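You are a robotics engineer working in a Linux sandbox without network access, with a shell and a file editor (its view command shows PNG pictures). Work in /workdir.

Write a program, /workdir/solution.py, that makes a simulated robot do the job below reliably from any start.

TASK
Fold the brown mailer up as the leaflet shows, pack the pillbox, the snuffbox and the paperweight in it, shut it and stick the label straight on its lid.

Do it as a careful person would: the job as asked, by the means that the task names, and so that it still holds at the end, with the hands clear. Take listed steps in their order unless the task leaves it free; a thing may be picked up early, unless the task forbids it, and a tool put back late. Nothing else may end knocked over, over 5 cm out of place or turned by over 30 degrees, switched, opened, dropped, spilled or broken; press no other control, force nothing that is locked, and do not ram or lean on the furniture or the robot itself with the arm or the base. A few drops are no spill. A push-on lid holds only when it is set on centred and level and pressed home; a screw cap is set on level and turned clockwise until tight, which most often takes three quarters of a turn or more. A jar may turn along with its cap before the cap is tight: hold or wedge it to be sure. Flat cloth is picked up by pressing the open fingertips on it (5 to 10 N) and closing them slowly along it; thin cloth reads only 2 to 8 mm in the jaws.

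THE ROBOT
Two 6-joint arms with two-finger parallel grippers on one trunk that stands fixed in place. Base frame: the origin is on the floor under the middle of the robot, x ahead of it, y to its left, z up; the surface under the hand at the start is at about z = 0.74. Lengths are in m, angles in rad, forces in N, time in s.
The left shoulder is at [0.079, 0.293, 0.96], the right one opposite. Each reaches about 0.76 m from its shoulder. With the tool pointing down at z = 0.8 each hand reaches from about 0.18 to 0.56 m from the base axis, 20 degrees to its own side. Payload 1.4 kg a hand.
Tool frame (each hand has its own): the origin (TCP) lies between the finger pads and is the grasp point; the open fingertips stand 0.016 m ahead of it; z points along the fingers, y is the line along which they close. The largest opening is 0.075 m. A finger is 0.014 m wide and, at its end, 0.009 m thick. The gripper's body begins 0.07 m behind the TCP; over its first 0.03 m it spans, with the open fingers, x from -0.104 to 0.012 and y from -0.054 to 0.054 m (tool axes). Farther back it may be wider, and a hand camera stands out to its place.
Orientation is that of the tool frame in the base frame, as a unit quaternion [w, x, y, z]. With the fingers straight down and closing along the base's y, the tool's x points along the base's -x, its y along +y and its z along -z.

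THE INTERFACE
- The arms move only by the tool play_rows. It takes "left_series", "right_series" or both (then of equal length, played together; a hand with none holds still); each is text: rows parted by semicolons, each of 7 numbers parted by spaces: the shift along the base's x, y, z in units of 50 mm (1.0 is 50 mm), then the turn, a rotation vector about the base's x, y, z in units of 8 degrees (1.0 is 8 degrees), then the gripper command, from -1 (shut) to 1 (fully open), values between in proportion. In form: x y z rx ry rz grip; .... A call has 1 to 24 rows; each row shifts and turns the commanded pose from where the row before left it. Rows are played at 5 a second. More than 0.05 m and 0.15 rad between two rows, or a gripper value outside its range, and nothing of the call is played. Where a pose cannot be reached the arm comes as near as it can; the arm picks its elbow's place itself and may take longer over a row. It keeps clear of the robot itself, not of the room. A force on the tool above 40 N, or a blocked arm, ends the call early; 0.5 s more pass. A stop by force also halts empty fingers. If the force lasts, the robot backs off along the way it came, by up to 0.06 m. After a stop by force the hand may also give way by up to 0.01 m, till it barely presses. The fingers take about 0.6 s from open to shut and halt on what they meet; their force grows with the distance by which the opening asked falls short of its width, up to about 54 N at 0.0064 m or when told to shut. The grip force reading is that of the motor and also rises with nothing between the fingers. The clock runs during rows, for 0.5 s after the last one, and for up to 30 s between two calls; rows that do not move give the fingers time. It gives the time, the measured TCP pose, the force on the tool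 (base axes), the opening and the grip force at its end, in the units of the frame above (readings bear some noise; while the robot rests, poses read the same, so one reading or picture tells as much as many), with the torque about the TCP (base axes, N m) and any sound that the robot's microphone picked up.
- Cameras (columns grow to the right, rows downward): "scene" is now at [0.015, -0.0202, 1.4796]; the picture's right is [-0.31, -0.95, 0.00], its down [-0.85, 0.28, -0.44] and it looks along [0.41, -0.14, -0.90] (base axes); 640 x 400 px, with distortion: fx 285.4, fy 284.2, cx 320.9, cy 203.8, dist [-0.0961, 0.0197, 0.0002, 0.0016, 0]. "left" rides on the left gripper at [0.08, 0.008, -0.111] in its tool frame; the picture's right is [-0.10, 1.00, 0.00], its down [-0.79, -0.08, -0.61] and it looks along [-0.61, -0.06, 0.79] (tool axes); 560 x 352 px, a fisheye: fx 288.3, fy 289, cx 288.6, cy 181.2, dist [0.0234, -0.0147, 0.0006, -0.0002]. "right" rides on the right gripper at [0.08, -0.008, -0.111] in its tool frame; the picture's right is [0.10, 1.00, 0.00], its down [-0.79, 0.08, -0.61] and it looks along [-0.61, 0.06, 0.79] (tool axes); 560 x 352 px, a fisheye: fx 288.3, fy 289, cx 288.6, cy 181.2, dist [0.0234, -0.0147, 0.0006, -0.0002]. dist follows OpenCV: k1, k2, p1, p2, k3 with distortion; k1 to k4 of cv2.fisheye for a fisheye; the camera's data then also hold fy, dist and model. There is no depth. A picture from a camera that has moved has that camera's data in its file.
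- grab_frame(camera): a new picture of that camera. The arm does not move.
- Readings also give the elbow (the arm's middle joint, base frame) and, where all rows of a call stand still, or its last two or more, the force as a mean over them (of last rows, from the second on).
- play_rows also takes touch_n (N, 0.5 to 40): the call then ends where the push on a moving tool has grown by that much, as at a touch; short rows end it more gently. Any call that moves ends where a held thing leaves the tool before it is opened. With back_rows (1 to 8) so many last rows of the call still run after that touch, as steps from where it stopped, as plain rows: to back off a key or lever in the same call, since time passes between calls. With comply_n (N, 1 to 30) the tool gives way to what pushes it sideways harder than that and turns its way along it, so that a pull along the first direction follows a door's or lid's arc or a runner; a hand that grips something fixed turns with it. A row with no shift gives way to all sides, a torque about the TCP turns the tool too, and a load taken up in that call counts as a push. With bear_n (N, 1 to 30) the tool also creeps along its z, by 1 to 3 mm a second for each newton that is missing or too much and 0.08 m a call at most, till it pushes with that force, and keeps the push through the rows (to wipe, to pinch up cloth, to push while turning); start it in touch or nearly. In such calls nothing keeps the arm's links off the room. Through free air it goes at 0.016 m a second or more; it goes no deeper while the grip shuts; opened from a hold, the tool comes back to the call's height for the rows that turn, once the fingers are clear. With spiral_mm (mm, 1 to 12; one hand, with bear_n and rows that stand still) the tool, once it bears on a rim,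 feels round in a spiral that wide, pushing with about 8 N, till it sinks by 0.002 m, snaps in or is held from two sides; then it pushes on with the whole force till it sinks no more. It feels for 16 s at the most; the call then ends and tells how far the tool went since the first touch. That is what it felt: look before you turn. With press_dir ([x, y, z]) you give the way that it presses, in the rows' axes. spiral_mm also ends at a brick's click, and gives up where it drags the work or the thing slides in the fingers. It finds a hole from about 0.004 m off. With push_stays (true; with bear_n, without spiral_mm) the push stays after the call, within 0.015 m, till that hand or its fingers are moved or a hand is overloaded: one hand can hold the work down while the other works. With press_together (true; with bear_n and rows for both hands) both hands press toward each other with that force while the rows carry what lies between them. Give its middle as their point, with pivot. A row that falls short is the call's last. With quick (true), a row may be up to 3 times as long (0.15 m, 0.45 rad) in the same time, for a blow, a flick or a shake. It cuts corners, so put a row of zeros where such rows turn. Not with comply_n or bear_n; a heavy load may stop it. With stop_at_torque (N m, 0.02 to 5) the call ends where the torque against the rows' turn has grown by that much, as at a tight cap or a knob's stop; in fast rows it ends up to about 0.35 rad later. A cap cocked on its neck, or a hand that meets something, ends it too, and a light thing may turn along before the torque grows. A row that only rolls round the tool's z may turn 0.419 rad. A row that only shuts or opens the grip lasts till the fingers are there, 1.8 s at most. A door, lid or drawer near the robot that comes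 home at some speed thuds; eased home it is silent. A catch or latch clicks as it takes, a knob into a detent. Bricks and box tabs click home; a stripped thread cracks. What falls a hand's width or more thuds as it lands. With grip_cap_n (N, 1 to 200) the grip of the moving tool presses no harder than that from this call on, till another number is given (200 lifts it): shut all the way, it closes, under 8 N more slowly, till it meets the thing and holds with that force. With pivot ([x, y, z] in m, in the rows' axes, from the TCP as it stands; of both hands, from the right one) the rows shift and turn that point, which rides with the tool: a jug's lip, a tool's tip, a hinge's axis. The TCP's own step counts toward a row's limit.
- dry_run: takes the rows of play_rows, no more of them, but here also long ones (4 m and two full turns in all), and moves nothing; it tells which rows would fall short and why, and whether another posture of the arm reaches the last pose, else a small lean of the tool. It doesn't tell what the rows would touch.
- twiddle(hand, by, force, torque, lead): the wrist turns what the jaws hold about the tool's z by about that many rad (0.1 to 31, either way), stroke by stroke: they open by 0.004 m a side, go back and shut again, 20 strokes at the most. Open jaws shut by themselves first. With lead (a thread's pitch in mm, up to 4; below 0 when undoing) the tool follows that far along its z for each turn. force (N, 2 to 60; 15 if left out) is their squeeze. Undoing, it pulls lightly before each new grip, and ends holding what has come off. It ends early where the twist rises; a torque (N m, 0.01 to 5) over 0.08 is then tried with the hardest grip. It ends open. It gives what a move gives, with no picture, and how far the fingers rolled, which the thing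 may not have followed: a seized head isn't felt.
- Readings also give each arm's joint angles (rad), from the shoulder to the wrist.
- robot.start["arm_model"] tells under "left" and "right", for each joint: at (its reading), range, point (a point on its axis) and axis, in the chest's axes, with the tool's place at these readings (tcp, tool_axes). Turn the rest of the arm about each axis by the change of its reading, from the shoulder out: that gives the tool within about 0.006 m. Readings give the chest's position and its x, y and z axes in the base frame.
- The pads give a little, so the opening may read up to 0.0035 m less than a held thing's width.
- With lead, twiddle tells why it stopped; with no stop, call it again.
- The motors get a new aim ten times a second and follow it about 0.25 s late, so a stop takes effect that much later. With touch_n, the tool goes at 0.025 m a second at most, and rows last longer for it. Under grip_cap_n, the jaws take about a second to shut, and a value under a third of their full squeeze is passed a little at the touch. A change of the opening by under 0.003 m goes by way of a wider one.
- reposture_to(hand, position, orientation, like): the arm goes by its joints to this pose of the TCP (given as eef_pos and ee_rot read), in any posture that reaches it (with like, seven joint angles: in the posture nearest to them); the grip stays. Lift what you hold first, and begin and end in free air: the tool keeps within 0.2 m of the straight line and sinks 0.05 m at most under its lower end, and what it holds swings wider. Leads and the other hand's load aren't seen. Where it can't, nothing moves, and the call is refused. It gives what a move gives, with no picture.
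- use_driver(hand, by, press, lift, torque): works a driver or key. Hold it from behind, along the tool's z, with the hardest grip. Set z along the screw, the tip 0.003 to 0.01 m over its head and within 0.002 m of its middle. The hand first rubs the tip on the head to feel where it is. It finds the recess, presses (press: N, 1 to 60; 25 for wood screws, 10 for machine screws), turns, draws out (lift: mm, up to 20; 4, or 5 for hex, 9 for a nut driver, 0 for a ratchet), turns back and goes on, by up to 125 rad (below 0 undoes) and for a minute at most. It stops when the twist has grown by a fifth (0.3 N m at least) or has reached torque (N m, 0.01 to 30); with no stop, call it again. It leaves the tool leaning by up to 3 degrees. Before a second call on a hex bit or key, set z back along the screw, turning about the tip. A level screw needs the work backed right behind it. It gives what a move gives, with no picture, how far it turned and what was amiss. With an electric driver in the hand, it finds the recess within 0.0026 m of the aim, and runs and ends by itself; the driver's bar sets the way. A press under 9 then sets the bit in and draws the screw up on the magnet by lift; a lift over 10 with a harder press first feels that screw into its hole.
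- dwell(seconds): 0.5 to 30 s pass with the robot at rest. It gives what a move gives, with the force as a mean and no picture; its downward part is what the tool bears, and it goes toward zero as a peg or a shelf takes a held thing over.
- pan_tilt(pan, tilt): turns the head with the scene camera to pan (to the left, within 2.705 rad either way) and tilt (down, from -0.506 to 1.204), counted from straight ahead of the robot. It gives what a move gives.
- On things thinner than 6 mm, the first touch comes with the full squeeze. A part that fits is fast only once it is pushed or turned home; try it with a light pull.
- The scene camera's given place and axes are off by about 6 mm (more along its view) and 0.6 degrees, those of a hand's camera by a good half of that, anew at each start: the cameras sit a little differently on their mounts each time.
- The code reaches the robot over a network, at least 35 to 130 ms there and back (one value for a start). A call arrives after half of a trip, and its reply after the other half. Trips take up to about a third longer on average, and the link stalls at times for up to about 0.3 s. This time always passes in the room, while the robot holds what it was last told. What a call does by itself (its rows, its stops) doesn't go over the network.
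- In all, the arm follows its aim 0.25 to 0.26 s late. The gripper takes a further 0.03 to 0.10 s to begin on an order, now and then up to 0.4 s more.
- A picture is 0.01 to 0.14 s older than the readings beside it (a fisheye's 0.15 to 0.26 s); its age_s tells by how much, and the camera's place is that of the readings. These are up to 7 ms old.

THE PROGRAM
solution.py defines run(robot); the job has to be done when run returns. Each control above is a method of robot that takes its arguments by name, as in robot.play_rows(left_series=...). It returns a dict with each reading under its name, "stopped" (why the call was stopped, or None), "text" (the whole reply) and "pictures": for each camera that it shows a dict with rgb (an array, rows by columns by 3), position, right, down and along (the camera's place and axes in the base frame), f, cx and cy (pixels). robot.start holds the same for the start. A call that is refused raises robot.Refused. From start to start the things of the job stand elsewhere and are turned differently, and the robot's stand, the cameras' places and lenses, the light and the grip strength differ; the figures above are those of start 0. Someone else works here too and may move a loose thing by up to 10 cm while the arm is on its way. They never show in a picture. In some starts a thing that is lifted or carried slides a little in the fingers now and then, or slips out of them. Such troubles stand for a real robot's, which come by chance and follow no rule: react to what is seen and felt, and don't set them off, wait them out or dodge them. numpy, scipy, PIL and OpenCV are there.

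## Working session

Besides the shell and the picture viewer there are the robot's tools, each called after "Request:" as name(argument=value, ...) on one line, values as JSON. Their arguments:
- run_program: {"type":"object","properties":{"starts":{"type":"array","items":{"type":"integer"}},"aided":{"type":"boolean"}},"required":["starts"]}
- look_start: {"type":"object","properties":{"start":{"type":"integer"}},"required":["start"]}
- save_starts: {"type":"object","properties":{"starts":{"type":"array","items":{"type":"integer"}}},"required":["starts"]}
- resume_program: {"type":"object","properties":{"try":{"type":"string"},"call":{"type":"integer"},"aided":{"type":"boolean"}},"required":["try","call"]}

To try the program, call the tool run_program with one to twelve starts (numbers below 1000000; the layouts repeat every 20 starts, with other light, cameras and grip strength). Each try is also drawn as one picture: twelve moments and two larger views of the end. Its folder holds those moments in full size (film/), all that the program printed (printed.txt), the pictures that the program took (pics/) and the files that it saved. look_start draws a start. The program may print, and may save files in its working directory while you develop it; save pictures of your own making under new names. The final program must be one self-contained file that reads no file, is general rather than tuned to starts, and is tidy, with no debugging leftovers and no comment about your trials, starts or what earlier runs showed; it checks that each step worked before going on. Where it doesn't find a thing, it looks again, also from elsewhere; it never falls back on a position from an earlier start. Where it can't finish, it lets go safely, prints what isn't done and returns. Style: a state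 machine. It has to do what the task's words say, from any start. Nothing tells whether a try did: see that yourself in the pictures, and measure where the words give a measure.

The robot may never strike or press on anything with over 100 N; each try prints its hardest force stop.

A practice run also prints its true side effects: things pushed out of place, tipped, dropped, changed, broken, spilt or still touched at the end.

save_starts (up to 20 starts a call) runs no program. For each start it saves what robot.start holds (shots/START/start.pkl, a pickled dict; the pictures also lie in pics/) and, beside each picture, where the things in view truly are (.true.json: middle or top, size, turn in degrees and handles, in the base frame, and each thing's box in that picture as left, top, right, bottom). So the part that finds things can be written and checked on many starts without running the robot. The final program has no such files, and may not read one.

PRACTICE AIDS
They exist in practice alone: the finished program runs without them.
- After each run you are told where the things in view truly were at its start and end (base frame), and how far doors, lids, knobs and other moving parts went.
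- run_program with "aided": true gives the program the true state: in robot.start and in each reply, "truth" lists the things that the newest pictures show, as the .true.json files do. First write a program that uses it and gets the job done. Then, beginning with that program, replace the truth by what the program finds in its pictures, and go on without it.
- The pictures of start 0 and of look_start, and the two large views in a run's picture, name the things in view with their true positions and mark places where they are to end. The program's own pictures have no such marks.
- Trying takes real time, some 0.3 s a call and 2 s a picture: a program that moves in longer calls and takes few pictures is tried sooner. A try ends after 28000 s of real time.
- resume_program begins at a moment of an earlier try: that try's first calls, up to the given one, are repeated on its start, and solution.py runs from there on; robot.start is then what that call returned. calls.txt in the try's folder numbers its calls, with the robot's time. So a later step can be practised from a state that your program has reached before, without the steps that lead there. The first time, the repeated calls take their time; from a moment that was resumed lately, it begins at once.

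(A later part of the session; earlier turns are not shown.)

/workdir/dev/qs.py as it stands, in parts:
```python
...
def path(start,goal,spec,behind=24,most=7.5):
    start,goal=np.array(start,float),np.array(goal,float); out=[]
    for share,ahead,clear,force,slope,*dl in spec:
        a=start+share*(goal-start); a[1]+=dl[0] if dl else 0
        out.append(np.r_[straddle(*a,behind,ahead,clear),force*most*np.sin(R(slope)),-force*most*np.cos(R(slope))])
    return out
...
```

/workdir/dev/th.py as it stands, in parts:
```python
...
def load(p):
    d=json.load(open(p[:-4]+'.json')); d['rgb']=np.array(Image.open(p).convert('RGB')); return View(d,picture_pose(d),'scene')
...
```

View /tmp/ends.png

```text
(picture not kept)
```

```bash
cd /workdir; cat src/h_lid.py
```

```text
# ------------------------------------------------------------------ the lid

WING_TOP = 151
STOPS = {'front': (-1, 48, (90, -22, 37)), 'back': (1, 30, (25, 10, 42))}
SQUARE_BACK, FAR_LEAN, NEARLY_SHUT = 91, 15, 22
TUCK_BENT, TUCK_WEDGED, GRIP_DEPTH, WEDGE_GRIP = 35, 113, 24, 20
PITCH_RANGE = (-50, 10)
TIGHTEST_WEDGE = (127, 30, 42)
# Each stop: the arguments of astride.
PRESS_HOME = [(70, 110, 16, 5), (72, 54, 16, 5), (79, 12, 24, 6), (90, -12, 24, 10)]


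def drag_box(rig, box, goal):
    """Pinch the folded box by its front wall and slide it to the goal."""
    point, att, step = np.array([-WALL_U - 2, 10, 30]), (90, 0, 30), box.step_to(goal)
    first, last, above = Side(box, 'right'), Side(goal, 'right'), np.array([0, 28, 50])
    rig.approach('right', first.pose(point + 2 * above, att), 0.04, [first.pose(point, att)])
    rig.grip('right', 0)
    way = [Side(box.nudged(step * share), 'right').pose(point, att) for share in np.linspace(0, 1, 5)[1:]]
    rig.move('right', way, 0.06, 20)
    rig.move('right', [last.leg(point, att, gap=20), last.leg(point + 1.5 * above, att)])


def block_box(rig, side):
    """Stand a fingertip against the front end of a side wall, so that the box cannot turn that way."""
    att = (0, -20, 35)
    point = np.array([-36, OUTER_V + CARD / 2 + side.reach(att, -EY) - 1, 28])
    legs = [side.pose(point + 12 * EY, att), side.pose(point, att)]
    rig.approach(side.hand, side.pose(point + (0, 50, 60), att), 0, legs)


def unblock_box(rig, side):
    rig.play({side.hand: let_up(rig, side.hand, side.vector((0, 60, 50)) * MM)})


def fold_wing(rig, side, back):
    """Pinch a wing of the upright lid and turn it far in, so that it springs back to square."""
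    wall = Flap((WALL_U, WING_V, CARD / 2), EX, 108)
    wing, lean = Flap(wall.point(back), EY, 27, -EX), 48

    def leg(angle, gap=0, drawn=0):
        pose = side.pose(wing.point(angle), tilted(90 - angle, lean)) * Pose((0, 0, -drawn * MM))
        return Leg(pose, gap * MM, np.r_[0, 0, 0, 0.15 * side.sign * EZ * (angle > 100)])

    start = leg(0, 36, 50)
    rig.approach(side.hand, leg(0, 36, 90).pose, start.gap, [start, leg(0, 36)])
    rig.move(side.hand, [leg(0)])
    rig.grip(side.hand, 0)
    rig.move(side.hand, [leg(angle) for angle in np.linspace(0, WING_TOP, 12)[1:]], spin=40)
    rig.wait(12)
    rig.move(side.hand, [leg(angle) for angle in np.linspace(WING_TOP, 92, 5)[1:]], spin=40)
    rig.move(side.hand, [leg(89, 24), leg(89, 24, 50)])


def fold_tuck(rig, mailer):
    """Pinch the tuck down to its hinge, set the lid upright by it if it leans, and bend the tuck forwards."""
    side, lean = mailer.side('right'), mailer['back'] + mailer['lid'] - 90
    lid = Flap(Flap((WALL_U, 35, CARD / 2), EX, LID_U - WALL_U).point(mailer['back']), EZ, LID_LENGTH, -EX)

    def leg(angle, gap, radius=8, give=0.0, lean=min(lean, 0)):
        point = Flap(lid.point(lean), EZ, radius, -EX).point(angle)
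        return side.leg(point, (90, 0, 22, -angle), np.array([2.5, 0, -6]) * give, gap)

    if lean > FAR_LEAN:
        hold_down(rig, mailer.side('left'), (-25, 97, LID_HEIGHT + 3), (0, -20, 32), 12, above=(0, 35, 50))
    start, over = (leg(lean + 8, 44, radius, lean=lean) for radius in (66, 8))
    rig.approach('right', start.pose.shifted(side.vector((-10, 40, 20)) * MM), start.gap, [start, over])
    rig.move('right', [leg(lean + 4, 0, lean=lean)], 0.02)
    rig.grip('right', 0)
    raising = [leg(angle + 4, 0, lean=angle) for angle in np.arange(0, lean, 10)[::-1]]
    rig.move('right', raising + [leg(angle, 0, give=1) for angle in (20, 40, 60, 80)], spin=30)
    rig.wait(4)
    rig.move('right', [leg(60, 0, give=0.4), leg(45, 0)], spin=30)
    rig.grip('right', 0.03)
    rig.move('right', [leg(45, 30, 70)])
    if lean > FAR_LEAN:
        unblock_box(rig, mailer.side('left'))


class Straddle:
    """The jaws astride the lid's front edge, with the back wall, the lid and the tuck at these angles."""

    def __init__(self, side, back, lid, tuck):
        self.hinge = Flap((WALL_U, 5, CARD / 2), EX, LID_U - WALL_U).point(back)
        self.edge = Flap(Flap(self.hinge, EX, LID_LENGTH).point(back + lid), EX, 50)
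        self.side, self.lid, self.tuck = side, back + lid, back + lid + tuck

    def leg(self, behind, ahead, clear=0.0, push=(0, 0)):
        """One fingertip `behind` the edge and `clear` of the lid, the other `ahead` of it on the tuck.

        `push` is along u and z.
        """
        rear, front = self.edge.point(self.lid, -behind, CARD / 2 + clear), self.edge.point(self.tuck, ahead, CARD / 2)
        u, _, z = rear - front
        gap, pitch = np.hypot(u, z), np.clip(np.degrees(np.arctan2(-z, u)), *PITCH_RANGE)
        lever = gap / 2 * (sind(pitch) * EZ - cosd(pitch) * EX)
        pose = self.side.pose(front - lever if pitch > 0 else rear + lever, (90, 0, 42, pitch))
        return Leg(pose, gap * MM, self.side.wrench((push[0], 0, push[1]), lever * (clear > 1)))


def feel_lid(rig, side):
    """By the fingertips astride the lid's edge: the angles of lid and tuck, and each tip's distance from the edge."""
    def bearing(point, hinge):
        u, _, z = point - hinge
        return np.degrees(np.arctan2(z, u) + CARD / 2 / np.hypot(u, z)) % 360, np.hypot(u, z)

    tip, hinge = rig.tip(side.hand), Straddle(side, SQUARE_BACK, 0, 0).hinge
    tips = [side.local(tip.apply(way * rig.opening(side.hand) / 2 * EY)) for way in (-1, 1)]
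    front, rear = sorted(tips, key=lambda point: point[0])
    lid, radius = bearing(rear, hinge)
    tuck, ahead = bearing(front, Flap(hinge, EX, LID_LENGTH).point(lid))
    return lid - SQUARE_BACK, tuck - lid, LID_LENGTH - radius, ahead


def wedge_tuck(rig, mailer):
    """Press the tuck down, far from its hinge, till it and the lid are wedged in the jaws. Tells whether they are."""
    side, start = mailer.side('right'), np.array([mailer['back'], mailer['lid'], mailer['tuck']])
    lid = np.interp(mailer['back'] + mailer['lid'], (86, 104, 146), (6, 20, 50))
    goal, slope = np.array([SQUARE_BACK, lid, TUCK_WEDGED]), np.interp(lid, (6, 20, 50), (18, 32, 72))

    def leg(share, ahead, clear, force, slope):
        push = force * sind(slope), -force * cosd(slope)
        return Straddle(side, *(start + share * (goal - start))).leg(GRIP_DEPTH, ahead, clear, push)

    first, last = leg(-0.15 * (mailer['lid'] > 25), 38, 7, 0, 0), leg(1, 31, 2, 7.5, slope)
    last = last._replace(gap=last.gap + np.interp(lid, (6, 12), (3, 0.5)) * MM)
    legs = [first, leg(0.3, 39, 5, 3.4, slope - 12), leg(0.65, 38, 3, 5.6, slope), last]
    above = first.pose.shifted(side.vector((-8, 25, 45)) * MM)
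    rig.approach('right', above, first.gap, [first.pose.shifted(0.016 * EZ)])
    rig.move('right', legs, 0.04, grip_cap_n=WEDGE_GRIP)
    if rig.opening('right') > rig.row['right'].gap + 0.006:
        return False
    for _ in range(2):
        _, tuck, behind, ahead = feel_lid(rig, side)
        if 90 < tuck < TUCK_WEDGED + 3:
            narrower = np.radians(TUCK_WEDGED + 8 - tuck) * min(behind, ahead) * 0.85
            rig.grip('right', rig.row['right'].gap - np.clip(narrower, 3.2, 7) * MM)
    return feel_lid(rig, side)[1] > 105


def lower_lid(rig, box, wedge, goal, enough):
    """Carry the lid down with the tuck wedged against it, harder if need be. Tells whether it came far enough.

    A tuck that is bent too far would stay slack in the box, so the jaws then bear down less.
    """
    side, (tuck, *tips) = Side(box, 'right'), wedge

    def leg(angle, share, more):
        usual = np.array([np.interp(angle, (20, 45, 68), parts) for parts in ((-1.6, -1.2, 0), (-7.5, -5, -5))])
        push = share * usual + more * np.array([-0.45, -0.89])
        return Straddle(side, SQUARE_BACK, angle, tuck).leg(*tips, 0, push)._replace(gap=None)

    for more in (0, 2.5, 5, 8):
        lid, bend = feel_lid(rig, side)[:2]
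        if lid >= enough:
            return True
        angles = [goal] if more else np.linspace(lid + 5, goal, 3)
        rig.move('right', [leg(angle, np.interp(bend, (123, 140), (1, 0.5)), more) for angle in angles], 0.05)
    return feel_lid(rig, side)[0] >= enough


def astride(box, lid, tuck, ahead, down):
    """A leg that presses on the lid with one fingertip; the other is where a tuck at this angle would be."""
    return Straddle(Side(box, 'right'), SQUARE_BACK, lid, tuck).leg(GRIP_DEPTH, ahead, 0, (0, -down))


def leave_lid(rig):
    hand = rig.aimed('right')
    off, clear, away = (hand.shifted(up * EZ) for up in (0.008, 0.025, TABLE_Z + 0.185 - hand.p[2]))
    rig.move('right', [Leg(None, push=NO_PUSH), off, Leg(clear, OPENING), away], grip_cap_n=200)


def stand_stop(rig, side, wall):
    """Stand the fingertips at the foot of the front or back wall, so that the box cannot slide that way."""
    way, w, att = STOPS[wall]
    foot = np.array([way * (WALL_U + CARD / 2 + side.reach(att, -way * EX) + 0.5), w, side.reach(att, -EZ)])
    hold_down(rig, side, foot, att, np.array([-2 * way, 0, -14]), above=(20 * way, 20, 60), near=(12 * way, 0, 8))


def close_lid(rig, mailer, locate):
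    """Shut the lid with the right hand, while the left one first keeps the box from sliding and then watches it.

    `locate` finds the box, given its last pose and, for any pose, the angles that the hinges then seem to have.
    """
    def angles(box):
        return {'back': SQUARE_BACK, 'lid': feel_lid(rig, Side(box, 'right'))[0], 'tuck': wedge[0] + 6}

    with suppress(OutOfReach):
        stand_stop(rig, mailer.side('left'), 'back' if mailer['back'] + mailer['lid'] > 96 else 'front')
    wedged = wedge_tuck(rig, mailer)
    wedge = np.minimum(feel_lid(rig, mailer.side('right'))[1:], TIGHTEST_WEDGE)
    half_shut = wedged and all(lower_lid(rig, mailer.pose, wedge, *stage) for stage in ((22, 14), (46, 39)))
    rig.play({'left': let_up(rig, 'left', -0.08 * rig.aimed('left').R[:, 2])})
    box = half_shut and locate(mailer.pose, angles)
    if box and lower_lid(rig, box, wedge, 69, 64):
        box = locate(box, angles) or box
        rig.move('right', [astride(box, *key) for key in PRESS_HOME], 0.05)
        rig.wait(6)
    else:
        rig.move('right', [Leg(None, OPENING, NO_PUSH)])
    leave_lid(rig)


def is_shut(mailer, gape=2.5):
    return mailer['back'] + mailer['lid'] > 180 - gape


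def press_lid(rig, mailer):
    """Press home a lid whose tuck is inside the box, and draw it forwards till the tuck bears on the front wall.

    That wall is first squeezed upright, unless it is the back wall alone that leans.
    """
    side = mailer.side('right')
    pressed, before, squeeze = (astride(mailer.pose, 90, *jaws, 10) for jaws in ((-10, 26), (35, 26), (104, 14)))
    drawn = Leg(before.pose.shifted(side.vector(-6 * EX) * MM), before.gap, before.push + side.wrench(-2 * EX))
    height = 8 + (LID_LENGTH - GRIP_DEPTH) * sind(mailer['back'] + mailer['lid'])
    touch = pressed.pose.shifted(side.vector((LID_HEIGHT * cosd(mailer['back']), 0, height)) * MM)
    rig.approach('right', touch.shifted(0.04 * EZ), pressed.gap, [touch, pressed], 0.05)
    if mailer['back'] > 88 or mailer['front'] < 86.5:
        rig.move('right', [before, squeeze], 0.012, 15)
        rig.wait(8)
    rig.move('right', [drawn], 0.012, 15)
    rig.wait(6)
    leave_lid(rig)
```

```bash
cd /workdir; cat src/k_job.py | sed -n 1,420p; ls runs/105_start1042/pics | tail -70 | grep png | tr '\n' ' '
```

```text
# -------------------------------------------------------- the state machine

FOLDING_X, BOXING_X = 0.30, 0.412
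SHUTTING_SITE, LABELLING_SITE = Pose.level(0.392, 0, 0), Pose.level(0.415, 0, 30)
FEEDER_REACH = 0.315
STRIP = ('outer', 'top', 'inner')
SHUT = {'front': 89, 'back': 91, 'lid': 90, 'tuck': 88}
LOCKED_SIDE = {'outer': 90, 'top': 84, 'inner': 96, 'front ear': 90, 'back ear': 90}


class Job:
    """Each state checks its goal against the latest survey, acts if it isn't met, and names the next state."""

    def __init__(self, robot):
        self.rig = Rig(robot)
        self.eyes = Eyes(self.rig)
        self.attempts = Counter()
        self.to_do = ['fold the mailer', 'pack the things', 'shut the mailer', 'stick the label']
        self.mailer, self.label, self.hold, self.middle = None, None, None, 0.0
        self.spots, self.locked, self.fixed = {}, set(), {}

    def run(self):
        state = self.find_blank
        while state:
            state = self.step(state)

    def step(self, state):
        """Run one state. If an arm couldn't make its move, the state begins again after a new look."""
        try:
            return state()
        except (OutOfReach, self.rig.robot.Refused) as trouble:
            self.attempt(f'go on: {trouble}'.split('[')[0], 3)
            let_go(self.rig)
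            if self.label:
                self.survey()
            return state

    def attempt(self, what, most):
        """Count one more try at something, and give up after the most that it may take."""
        self.attempts[what] += 1
        if self.attempts[what] > most:
            raise Failure(f'could not {what}')

    def survey(self, expected=None, pose=None):
        """Look at the mailer again, given the likely angles of the hinges just worked on, or its likely new pose."""
        mailer, expected = self.mailer.placed(pose or self.mailer.pose), expected or {}
        self.rig.card = np.vstack([Shape(mailer).points(), Shape(mailer.folded(expected)).points()])
        self.mailer = self.eyes.survey(mailer, expected, self.fixed)
        self.rig.card = Shape(self.mailer).points()

    def site(self, x, yaw=0):
        return Pose.level(x, self.middle, yaw)

    def border(self):
        """The y beyond which the mailer is not worked on."""
        return max(self.middle, self.mailer.pose.p[1] - 0.01)

    def stands_at(self, goal, along=0.012, across=0.02, turned=4):
        step = goal.step_to(self.mailer.pose)
        return abs(step[0]) < along and abs(step[1]) < across and abs(np.degrees(step[5])) < turned

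    def move_mailer(self, goal):
        """Slide the half-folded mailer: by its side strips while they lie flat, later by its front wall."""
        self.attempt('slide the mailer into place', 16)
        if all(self.mailer[f'{hand} outer'] < 15 for hand in HANDS):
            drag_blank(self.rig, self.mailer.pose, goal, STRIP_HOLDS)
        else:
            drag_box(self.rig, self.mailer.pose, goal)
        self.survey(pose=goal)

    def put_back(self, x=BOXING_X):
        """Slide the mailer back if the work on it has pushed it off its site. Tells whether it had to."""
        strayed = not self.stands_at(self.site(x), 0.024, 0.035, 8)
        if strayed:
            self.move_mailer(self.site(x))
        return strayed

    # ------------------------------------------------------- getting ready

    def find_blank(self):
        self.attempt('find the flat mailer', 4)
        park(self.rig)
        blank = self.eyes.find_blank(self.attempts['find the flat mailer'])
        if blank is None:
            return self.find_blank
        self.mailer = Mailer(blank)
        return self.calibrate

    def calibrate(self):
        """Calibrate each hand by the flat blank, anew if that has moved meanwhile."""
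        for hand in HANDS:
            if not self.rig.arms[hand].sightings:
                self.attempt(f'calibrate the {hand} hand', 3)
                calibrate_hand(self.rig, hand, self.mailer.pose)
                park(self.rig)
                blank = self.eyes.find_blank(1)
                if blank is None or np.linalg.norm(blank.step_to(self.mailer.pose)[[0, 1, 5]] * (1, 1, 0.2)) > 0.004:
                    self.rig.arms[hand].forget()
                    return self.find_blank
                return self.calibrate
        return self.find_label

    def find_label(self):
        """Find the label on its feeder, and choose a site for the folding that keeps the hands clear of that."""
        self.label = self.eyes.find_label()
        self.rig.feeder = self.label * Pose((0.0453, 0, -FEEDER_SIZE[2] / 2))
        self.middle = max(0.0, self.rig.feeder.apply(lattice((-60, 60), (-59, 59), 0))[:, 1].max() + FEEDER_REACH)
        return self.clear_table

    def clear_table(self):
        """Set aside the things that stand where the mailer is to be folded."""
        self.spots = self.eyes.find_things()
        crowding = [name for name, spot in self.spots.items() if in_the_way(spot.p, self.border())]
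        if not crowding:
            self.survey()
            return self.centre_blank
        self.attempt('clear the table', 9)
        self.shift_thing(max(crowding, key=lambda name: self.spots[name].p[1]))
        return self.clear_table

    def others(self, name):
        return [spot.p for other, spot in self.spots.items() if other != name]

    def take_thing(self, name, packing):
        """Pick a thing up after a close look at it, and tell how it is held."""
        others = self.others(name)
        for _ in range(3):
            grasp = choose_grasp(self.rig, name, self.spots[name], others, packing)
            if grasp is None:
                return None
            before, spot = self.spots[name], self.eyes.look_closely(name, self.spots[name], grasp)
            if spot is None:
                return None
            self.spots[name] = spot
            if np.linalg.norm(spot.p - before.p) < 0.008:
                grasp = choose_grasp(self.rig, name, spot, others, packing) if name == 'snuffbox' else grasp
                return grasp if grasp and pick(self.rig, spot.p, grasp) else None
        return None

    def shift_thing(self, name):
        grasp = self.take_thing(name, False)
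        if grasp:
            goal = choose_aside(self.rig, name, grasp, self.border(), self.others(name))
            carry(self.rig, grasp, [goal.shifted(0.036 * EZ), goal])
        self.rig.move('left', [self.rig.aimed('left') * Pose((0, 0, -0.04))], 0.12)

    def centre_blank(self):
        if self.stands_at(self.site(FOLDING_X + 0.004)):
            return self.lift_back_wall
        self.attempt('slide the blank into place', 5)
        drag_blank(self.rig, self.mailer.pose, self.site(FOLDING_X + 0.002), FLAT_HOLDS)
        self.survey(pose=self.site(FOLDING_X))
        return self.centre_blank

    # --------------------------------------------------------------- folding

    def lift_back_wall(self):
        if self.mailer['back'] > 16 or self.mailer['back'] > 8 and self.mailer['lid'] > 15:
            return self.raise_back_wall
        self.attempt('lift the back wall', 6)
        lift_back(self.rig, self.mailer)
        self.survey({'back': 26, 'lid': 0, 'left wing': 0, 'right wing': 0})
        return self.centre_blank if self.mailer['back'] < 4 else self.lift_back_wall

    def raise_back_wall(self):
        if self.mailer['back'] > (83 if self.attempts['raise the back wall'] < 3 else 74):
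            return self.make_room
        if not self.put_back(FOLDING_X + 0.004):
            self.attempt('raise the back wall', 4)
            press_back(self.rig, self.mailer)
            self.survey({'back': 85, 'lid': 0, 'tuck': 0, 'left back ear': -20, 'right back ear': -20})
        return self.raise_back_wall

    def make_room(self):
        """Move the mailer away from the robot, so that a hand fits in front of it."""
        if self.stands_at(self.site(BOXING_X + 0.003), 0.012, 0.025, 6):
            return self.lift_front_wall
        self.move_mailer(self.site(BOXING_X + 0.004))
        return self.make_room

    def lift_front_wall(self):
        if self.mailer['front'] > 36:
            return self.raise_front_wall
        self.attempt('lift the front wall', 4)
        lift_front(self.rig, self.mailer)
        self.survey({'front': 50, 'back': self.mailer['back']})
        return self.make_room if self.mailer['front'] < 4 else self.lift_front_wall

    def raise_front_wall(self):
        tries = self.attempts['raise the front wall']
        if self.mailer['front'] > (85 if tries < 2 else 80):
            return self.fold_ears
        if not self.put_back():
            self.attempt('raise the front wall', 4)
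            press_front(self.rig, self.mailer, 3 * min(tries, 2))
            self.survey({'front': 87, 'left front ear': 0, 'right front ear': 0})
        return self.raise_front_wall

    def fold_ears(self):
        for hand in ('right', 'left'):
            tries = self.attempts[f'fold the {hand} ears']
            back, front = (self.mailer[f'{hand} {wall} ear'] < (78 if tries < 3 else 74) for wall in ('back', 'front'))
            if back or front:
                if not self.put_back():
                    self.attempt(f'fold the {hand} ears', 4)
                    fold_ears(self.rig, self.mailer, hand, ('back', 'front') if back else ('front',), 6 * min(tries, 2))
                    self.survey({f'{hand} back ear': 86, f'{hand} front ear': 86})
                return self.fold_ears
        self.fixed |= {name: self.mailer[name] for name in NAMES if name.endswith('ear')}
        return self.fold_sides

    def fold_sides(self):
        """Take a side wall one step on: kink it, raise it, or roll it in till its tab clicks."""
        hand = next((hand for hand in ('right', 'left') if hand not in self.locked), None)
        if hand is None:
            self.to_do.remove('fold the mailer')
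            return self.pack_things
        rig, side, strip = self.rig, self.mailer.side(hand), [f'{hand} {name}' for name in STRIP]
        outer, top, inner = (self.mailer[name] for name in strip)
        rig.clicked &= bool(outer > 65)
        if rig.clicked and outer > 80 and top + inner > 160:
            rig.clicked = False
            self.locked.add(hand)
            self.fixed |= {f'{hand} {name}': angle for name, angle in LOCKED_SIDE.items()}
            return self.fold_sides
        if self.put_back():
            return self.fold_sides
        edge, raised = strip_point(outer, top + inner), outer > 29 or top + inner > 45
        self.attempt(f'roll in the {hand} wall', 13)
        hold_floor(rig, self.mailer, OTHER[hand])
        nudges, rolls = self.attempts['nudges'], self.attempts['rolls']
        leaning = min(self.mailer['front'] + 2, self.mailer['back']) < (88 if rolls > len(self.locked) else 85)
        if not nudges or leaning and nudges <= rolls + raised:
            self.attempts['nudges'] += 1
            nudge_walls(rig, self.mailer, hand)
            expected = {'front': 87, 'back': 88}
        elif raised:
            self.attempts['rolls'] += 1
            roll_side(rig, side, edge, top + inner > 80)
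            lock_side(rig, side)
            self.survey(dict(zip(strip, (90, 84, 96) if rig.clicked else (52, 45, 65))))
            return self.fold_sides
        elif 2 * outer + top + inner > 8:
            misses = self.attempts[f'raise the {hand} wall']
            self.attempts[f'raise the {hand} wall'] += 1
            raise_side(rig, side, edge, 2 * (misses % 3))
            expected = dict(zip(strip, (42, 23, 2)))
        else:
            crease_side(rig, side)
            expected = dict(zip(strip, (1, 18, 2)))
        leave_floor(rig, self.mailer.side(OTHER[hand]))
        self.survey(expected)
        return self.fold_sides

    # --------------------------------------------------------------- packing

    def pack_things(self):
        """Pack the next thing that is seen outside the box, or first set it where it can be grasped for that."""
        if self.put_back():
            return self.pack_things
        self.spots = self.eyes.find_things()
        left_out = [name for name, spot in self.spots.items() if not inside(spot.p, self.mailer.pose)]
        if not left_out:
            self.to_do.remove('pack the things')
            return self.fold_wings
        name, box = left_out[0], self.mailer.pose
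        self.attempt(f'pack the {name}', 6)
        if choose_grasp(self.rig, name, self.spots[name], [self.spots[other].p for other in left_out[1:]], True):
            taken = [box.local(spot.p)[1] / MM for other, spot in self.spots.items() if other not in left_out]
            slot = max(SLOTS, key=lambda v: min(slot_room(v, taken), SLOT_ROOM))
            if slot_room(slot, taken) < SLOT_ROOM:
                widen_slot(self.rig, box, slot, taken)
            grasp = self.take_thing(name, True)
            if grasp:
                pack(self.rig, name, grasp, box, slot)
        else:
            self.shift_thing(name)
        self.survey()
        return self.pack_things

    # -------------------------------------------------------------- shutting

    def fold_wings(self):
        """Fold the next wing. For the left one, the right hand needs room between the box and the feeder."""
        hand = next((hand for hand in ('left', 'right') if self.mailer[f'{hand} wing'] < 60), None)
        if hand is None:
            return self.fold_tuck
        site = SHUTTING_SITE.shifted(max(0.0, self.middle - 0.075) * (hand == 'left') * EY)
        if not self.stands_at(site, 0.014, 0.02, 6):
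            self.move_mailer(site)
            return self.fold_wings
        self.attempt(f'fold the {hand} wing', 3)
        block_box(self.rig, self.mailer.side(OTHER[hand]))
        fold_wing(self.rig, self.mailer.side(hand), self.mailer['back'] + self.mailer['lid'] / 2)
        unblock_box(self.rig, self.mailer.side(OTHER[hand]))
        self.survey({f'{hand} wing': 86, 'lid': self.mailer['lid']})
        return self.fold_wings

    def fold_tuck(self):
        if self.mailer['tuck'] > TUCK_BENT:
            return self.shut_lid
        self.attempt('fold the tuck', 5)
        fold_tuck(self.rig, self.mailer)
        self.survey({'back': 85, 'lid': min(self.mailer['lid'], 12), 'tuck': 46})
        return self.fold_tuck

    def shut_lid(self):
        """Close the lid, and press it home till the walls stand square."""
        square = self.mailer['front'] > 86.5 and self.mailer['back'] > 88
        if is_shut(self.mailer) and self.attempts['presses'] > (0 if square else 2):
            self.to_do.remove('shut the mailer')
            return self.turn_box
        self.attempt('shut the lid', 12)
        self.fixed |= {f'{hand} wing': 88 for hand in HANDS}
        if not self.stands_at(SHUTTING_SITE, 0.027, 0.035, 9):
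            slide_box(self.rig, self.mailer.pose, SHUTTING_SITE, 32)
            self.survey(pose=SHUTTING_SITE)
            return self.shut_lid
        if is_shut(self.mailer, NEARLY_SHUT):
            self.attempts['presses'] += 1
            press_lid(self.rig, self.mailer)
        elif self.mailer['tuck'] <= TUCK_BENT:
            return self.fold_tuck
        else:
            self.attempts['presses'] = 0
            close_lid(self.rig, self.mailer,
                      lambda box, angles: self.eyes.glance(self.mailer.placed(box), angles, self.fixed))
        self.survey(SHUT)
        return self.shut_lid

    # ------------------------------------------------------------- labelling

    def turn_box(self):
        if self.stands_at(LABELLING_SITE):
            return self.check_parcel if self.hold else self.take_label
        self.attempt('turn the box for the label', 6)
        slide_box(self.rig, self.mailer.pose, LABELLING_SITE)
        self.survey(SHUT, LABELLING_SITE)
        return self.turn_box if is_shut(self.mailer) else self.reshut_lid

    def reshut_lid(self):
        """Go back to the shutting, as the lid has come up again."""
        self.attempt('keep the lid shut', 3)
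        self.to_do.insert(0, 'shut the mailer')
        return self.shut_lid

    def take_label(self):
        self.attempt('take the label', 4)
        rig, box = self.rig, self.mailer.pose
        rig.play({'left': rig.swing('left', watch_pose(box, 'left').shifted(0.06 * EY))})
        label = self.eyes.look_at_label(self.label)
        if label is None:
            self.label = self.eyes.find_label()
            return self.take_label
        hold = choose_hold(rig, label, box)
        take_label(rig, label, hold)
        self.hold = hold._replace(pitch=LAY_PITCH)
        rig.play({'right': rig.swing('right', label_pose(label_place(box), self.hold, *OVER_LID))})
        return self.stick_label

    def stick_label(self):
        rig, box = self.rig, self.mailer.pose
        slip = self.eyes.label_slip(self.hold)
        if slip is None:
            return self.take_label
        lay_label(rig, box, self.hold, slip)
        rig.play({'right': rig.swing('right', PARK['right'])})
        press_label(rig, box)
        self.survey(SHUT)
        return self.check_parcel

    def check_parcel(self):
        """See that the lid is still shut and that the label lies straight on it."""
        if not is_shut(self.mailer, NEARLY_SHUT):
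            return self.reshut_lid
        if not is_shut(self.mailer, 2.5 if self.attempts['keep the lid shut'] else 0.5):
            self.attempt('keep the lid shut', 3)
            press_lid(self.rig, self.mailer)
            self.survey(SHUT)
            return self.check_parcel
        label = self.eyes.label_on_lid(self.mailer.pose)
        if label is None or abs(wrap(label.yaw, 180)) > 6:
            self.attempt('see the label lie straight on the lid', 1)
            press_label(self.rig, self.mailer.pose)
            self.survey(SHUT)
            return self.check_parcel
        self.to_do.remove('stick the label')
        park(self.rig)
        return None


def run(robot):
    job = Job(robot)
    try:
        job.run()
    except (Failure, ValueError, robot.Refused) as trouble:
        print(f'Stopped: {trouble}. Not done: {", ".join(job.to_do)}.')
        let_go(job.rig)
    else:
        print('The mailer is folded, packed, shut and labelled.')
540_scene.png 542_left.png 543_right.png 550_scene.png 552_left.png 554_scene.png 556_left.png 561_scene.png 563_left.png 564_right.png 570_scene.png 572_left.png 576_scene.png 578_left.png 579_right.png 584_scene.png 586_left.png 587_right.png 595_scene.png 597_left.png 598_right.png 603_scene.png 605_left.png 606_right.png 613_scene.png 615_left.png 619_scene.png 621_left.png 622_right.png 630_scene.png 632_left.png 633_right.png 638_scene.png 640_left.png 641_right.png 
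```

```bash
cd /workdir; cat > /tmp/seq.py <<'E'
import sys,glob,json,os
import numpy as np
from PIL import Image,ImageDraw
d=sys.argv[1]; n=int(sys.argv[2])
def crop(f,P,half=60):
    d=json.load(open(f[:-3]+'json')); v=np.array(P)-d['position']; z=v@d['along']
    x=d['cx']+d['f']*(v@d['right'])/z; y=d['cy']+d['f']*(v@d['down'])/z
    return Image.open(f).convert('RGB').crop((int(x-half*1.25),int(y-half),int(x+half*1.25),int(y+half))).resize((300,240),Image.BICUBIC)
fs=sorted(glob.glob(d+'/pics/*.png'))[-n:]
m=Image.new('RGB',(300*6,240*((len(fs)+5)//6)))
for k,f in enumerate(fs):
    a=crop(f,(0.40,0,0.80)) if 'scene' in f else Image.open(f).convert('RGB').crop((90,30,490,350)).resize((300,240))
    ImageDraw.Draw(a).text((4,4),os.path.basename(f),fill='yellow')
    m.paste(a,(k%6*300,k//6*240))
m.save('/tmp/seq.png')
E
python3 /tmp/seq.py runs/105_start1042 48; sed -n 440,492p runs/105_start1042/calls.txt | tr '\n' ';'
```

```text
440 902.9 s play_rows;441 905.6 s play_rows;442 908.0 s play_rows;443 909.8 s play_rows;444 912.0 s play_rows;445 915.0 s play_rows;446 915.1 s grab_frame;447 916.0 s play_rows;448 916.1 s grab_frame;449 918.5 s play_rows;450 919.5 s play_rows;451 920.4 s play_rows;452 921.7 s play_rows;453 922.6 s reposture_to;454 923.9 s reposture_to;455 924.8 s play_rows;456 927.5 s play_rows;457 932.0 s play_rows;458 932.2 s grab_frame;459 933.1 s play_rows;460 933.2 s grab_frame;461 933.4 s grab_frame;462 941.4 s play_rows;463 944.4 s play_rows;464 947.4 s play_rows;465 948.3 s play_rows;466 950.1 s play_rows;467 951.6 s play_rows;468 953.9 s play_rows;469 956.2 s play_rows;470 956.3 s grab_frame;471 957.2 s play_rows;472 957.4 s grab_frame;473 959.7 s play_rows;474 960.6 s play_rows;475 960.7 s grab_frame;476 961.6 s play_rows;477 961.7 s grab_frame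;478 965.5 s play_rows;479 972.1 s dwell;480 975.4 s play_rows;481 978.1 s play_rows;482 978.3 s grab_frame;483 979.1 s play_rows;484 979.3 s grab_frame;485 979.5 s grab_frame;486 987.4 s play_rows;487 990.7 s play_rows;488 993.4 s play_rows;489 995.8 s play_rows;490 996.8 s play_rows;491 999.1 s play_rows;492 1002.7 s play_rows;
```

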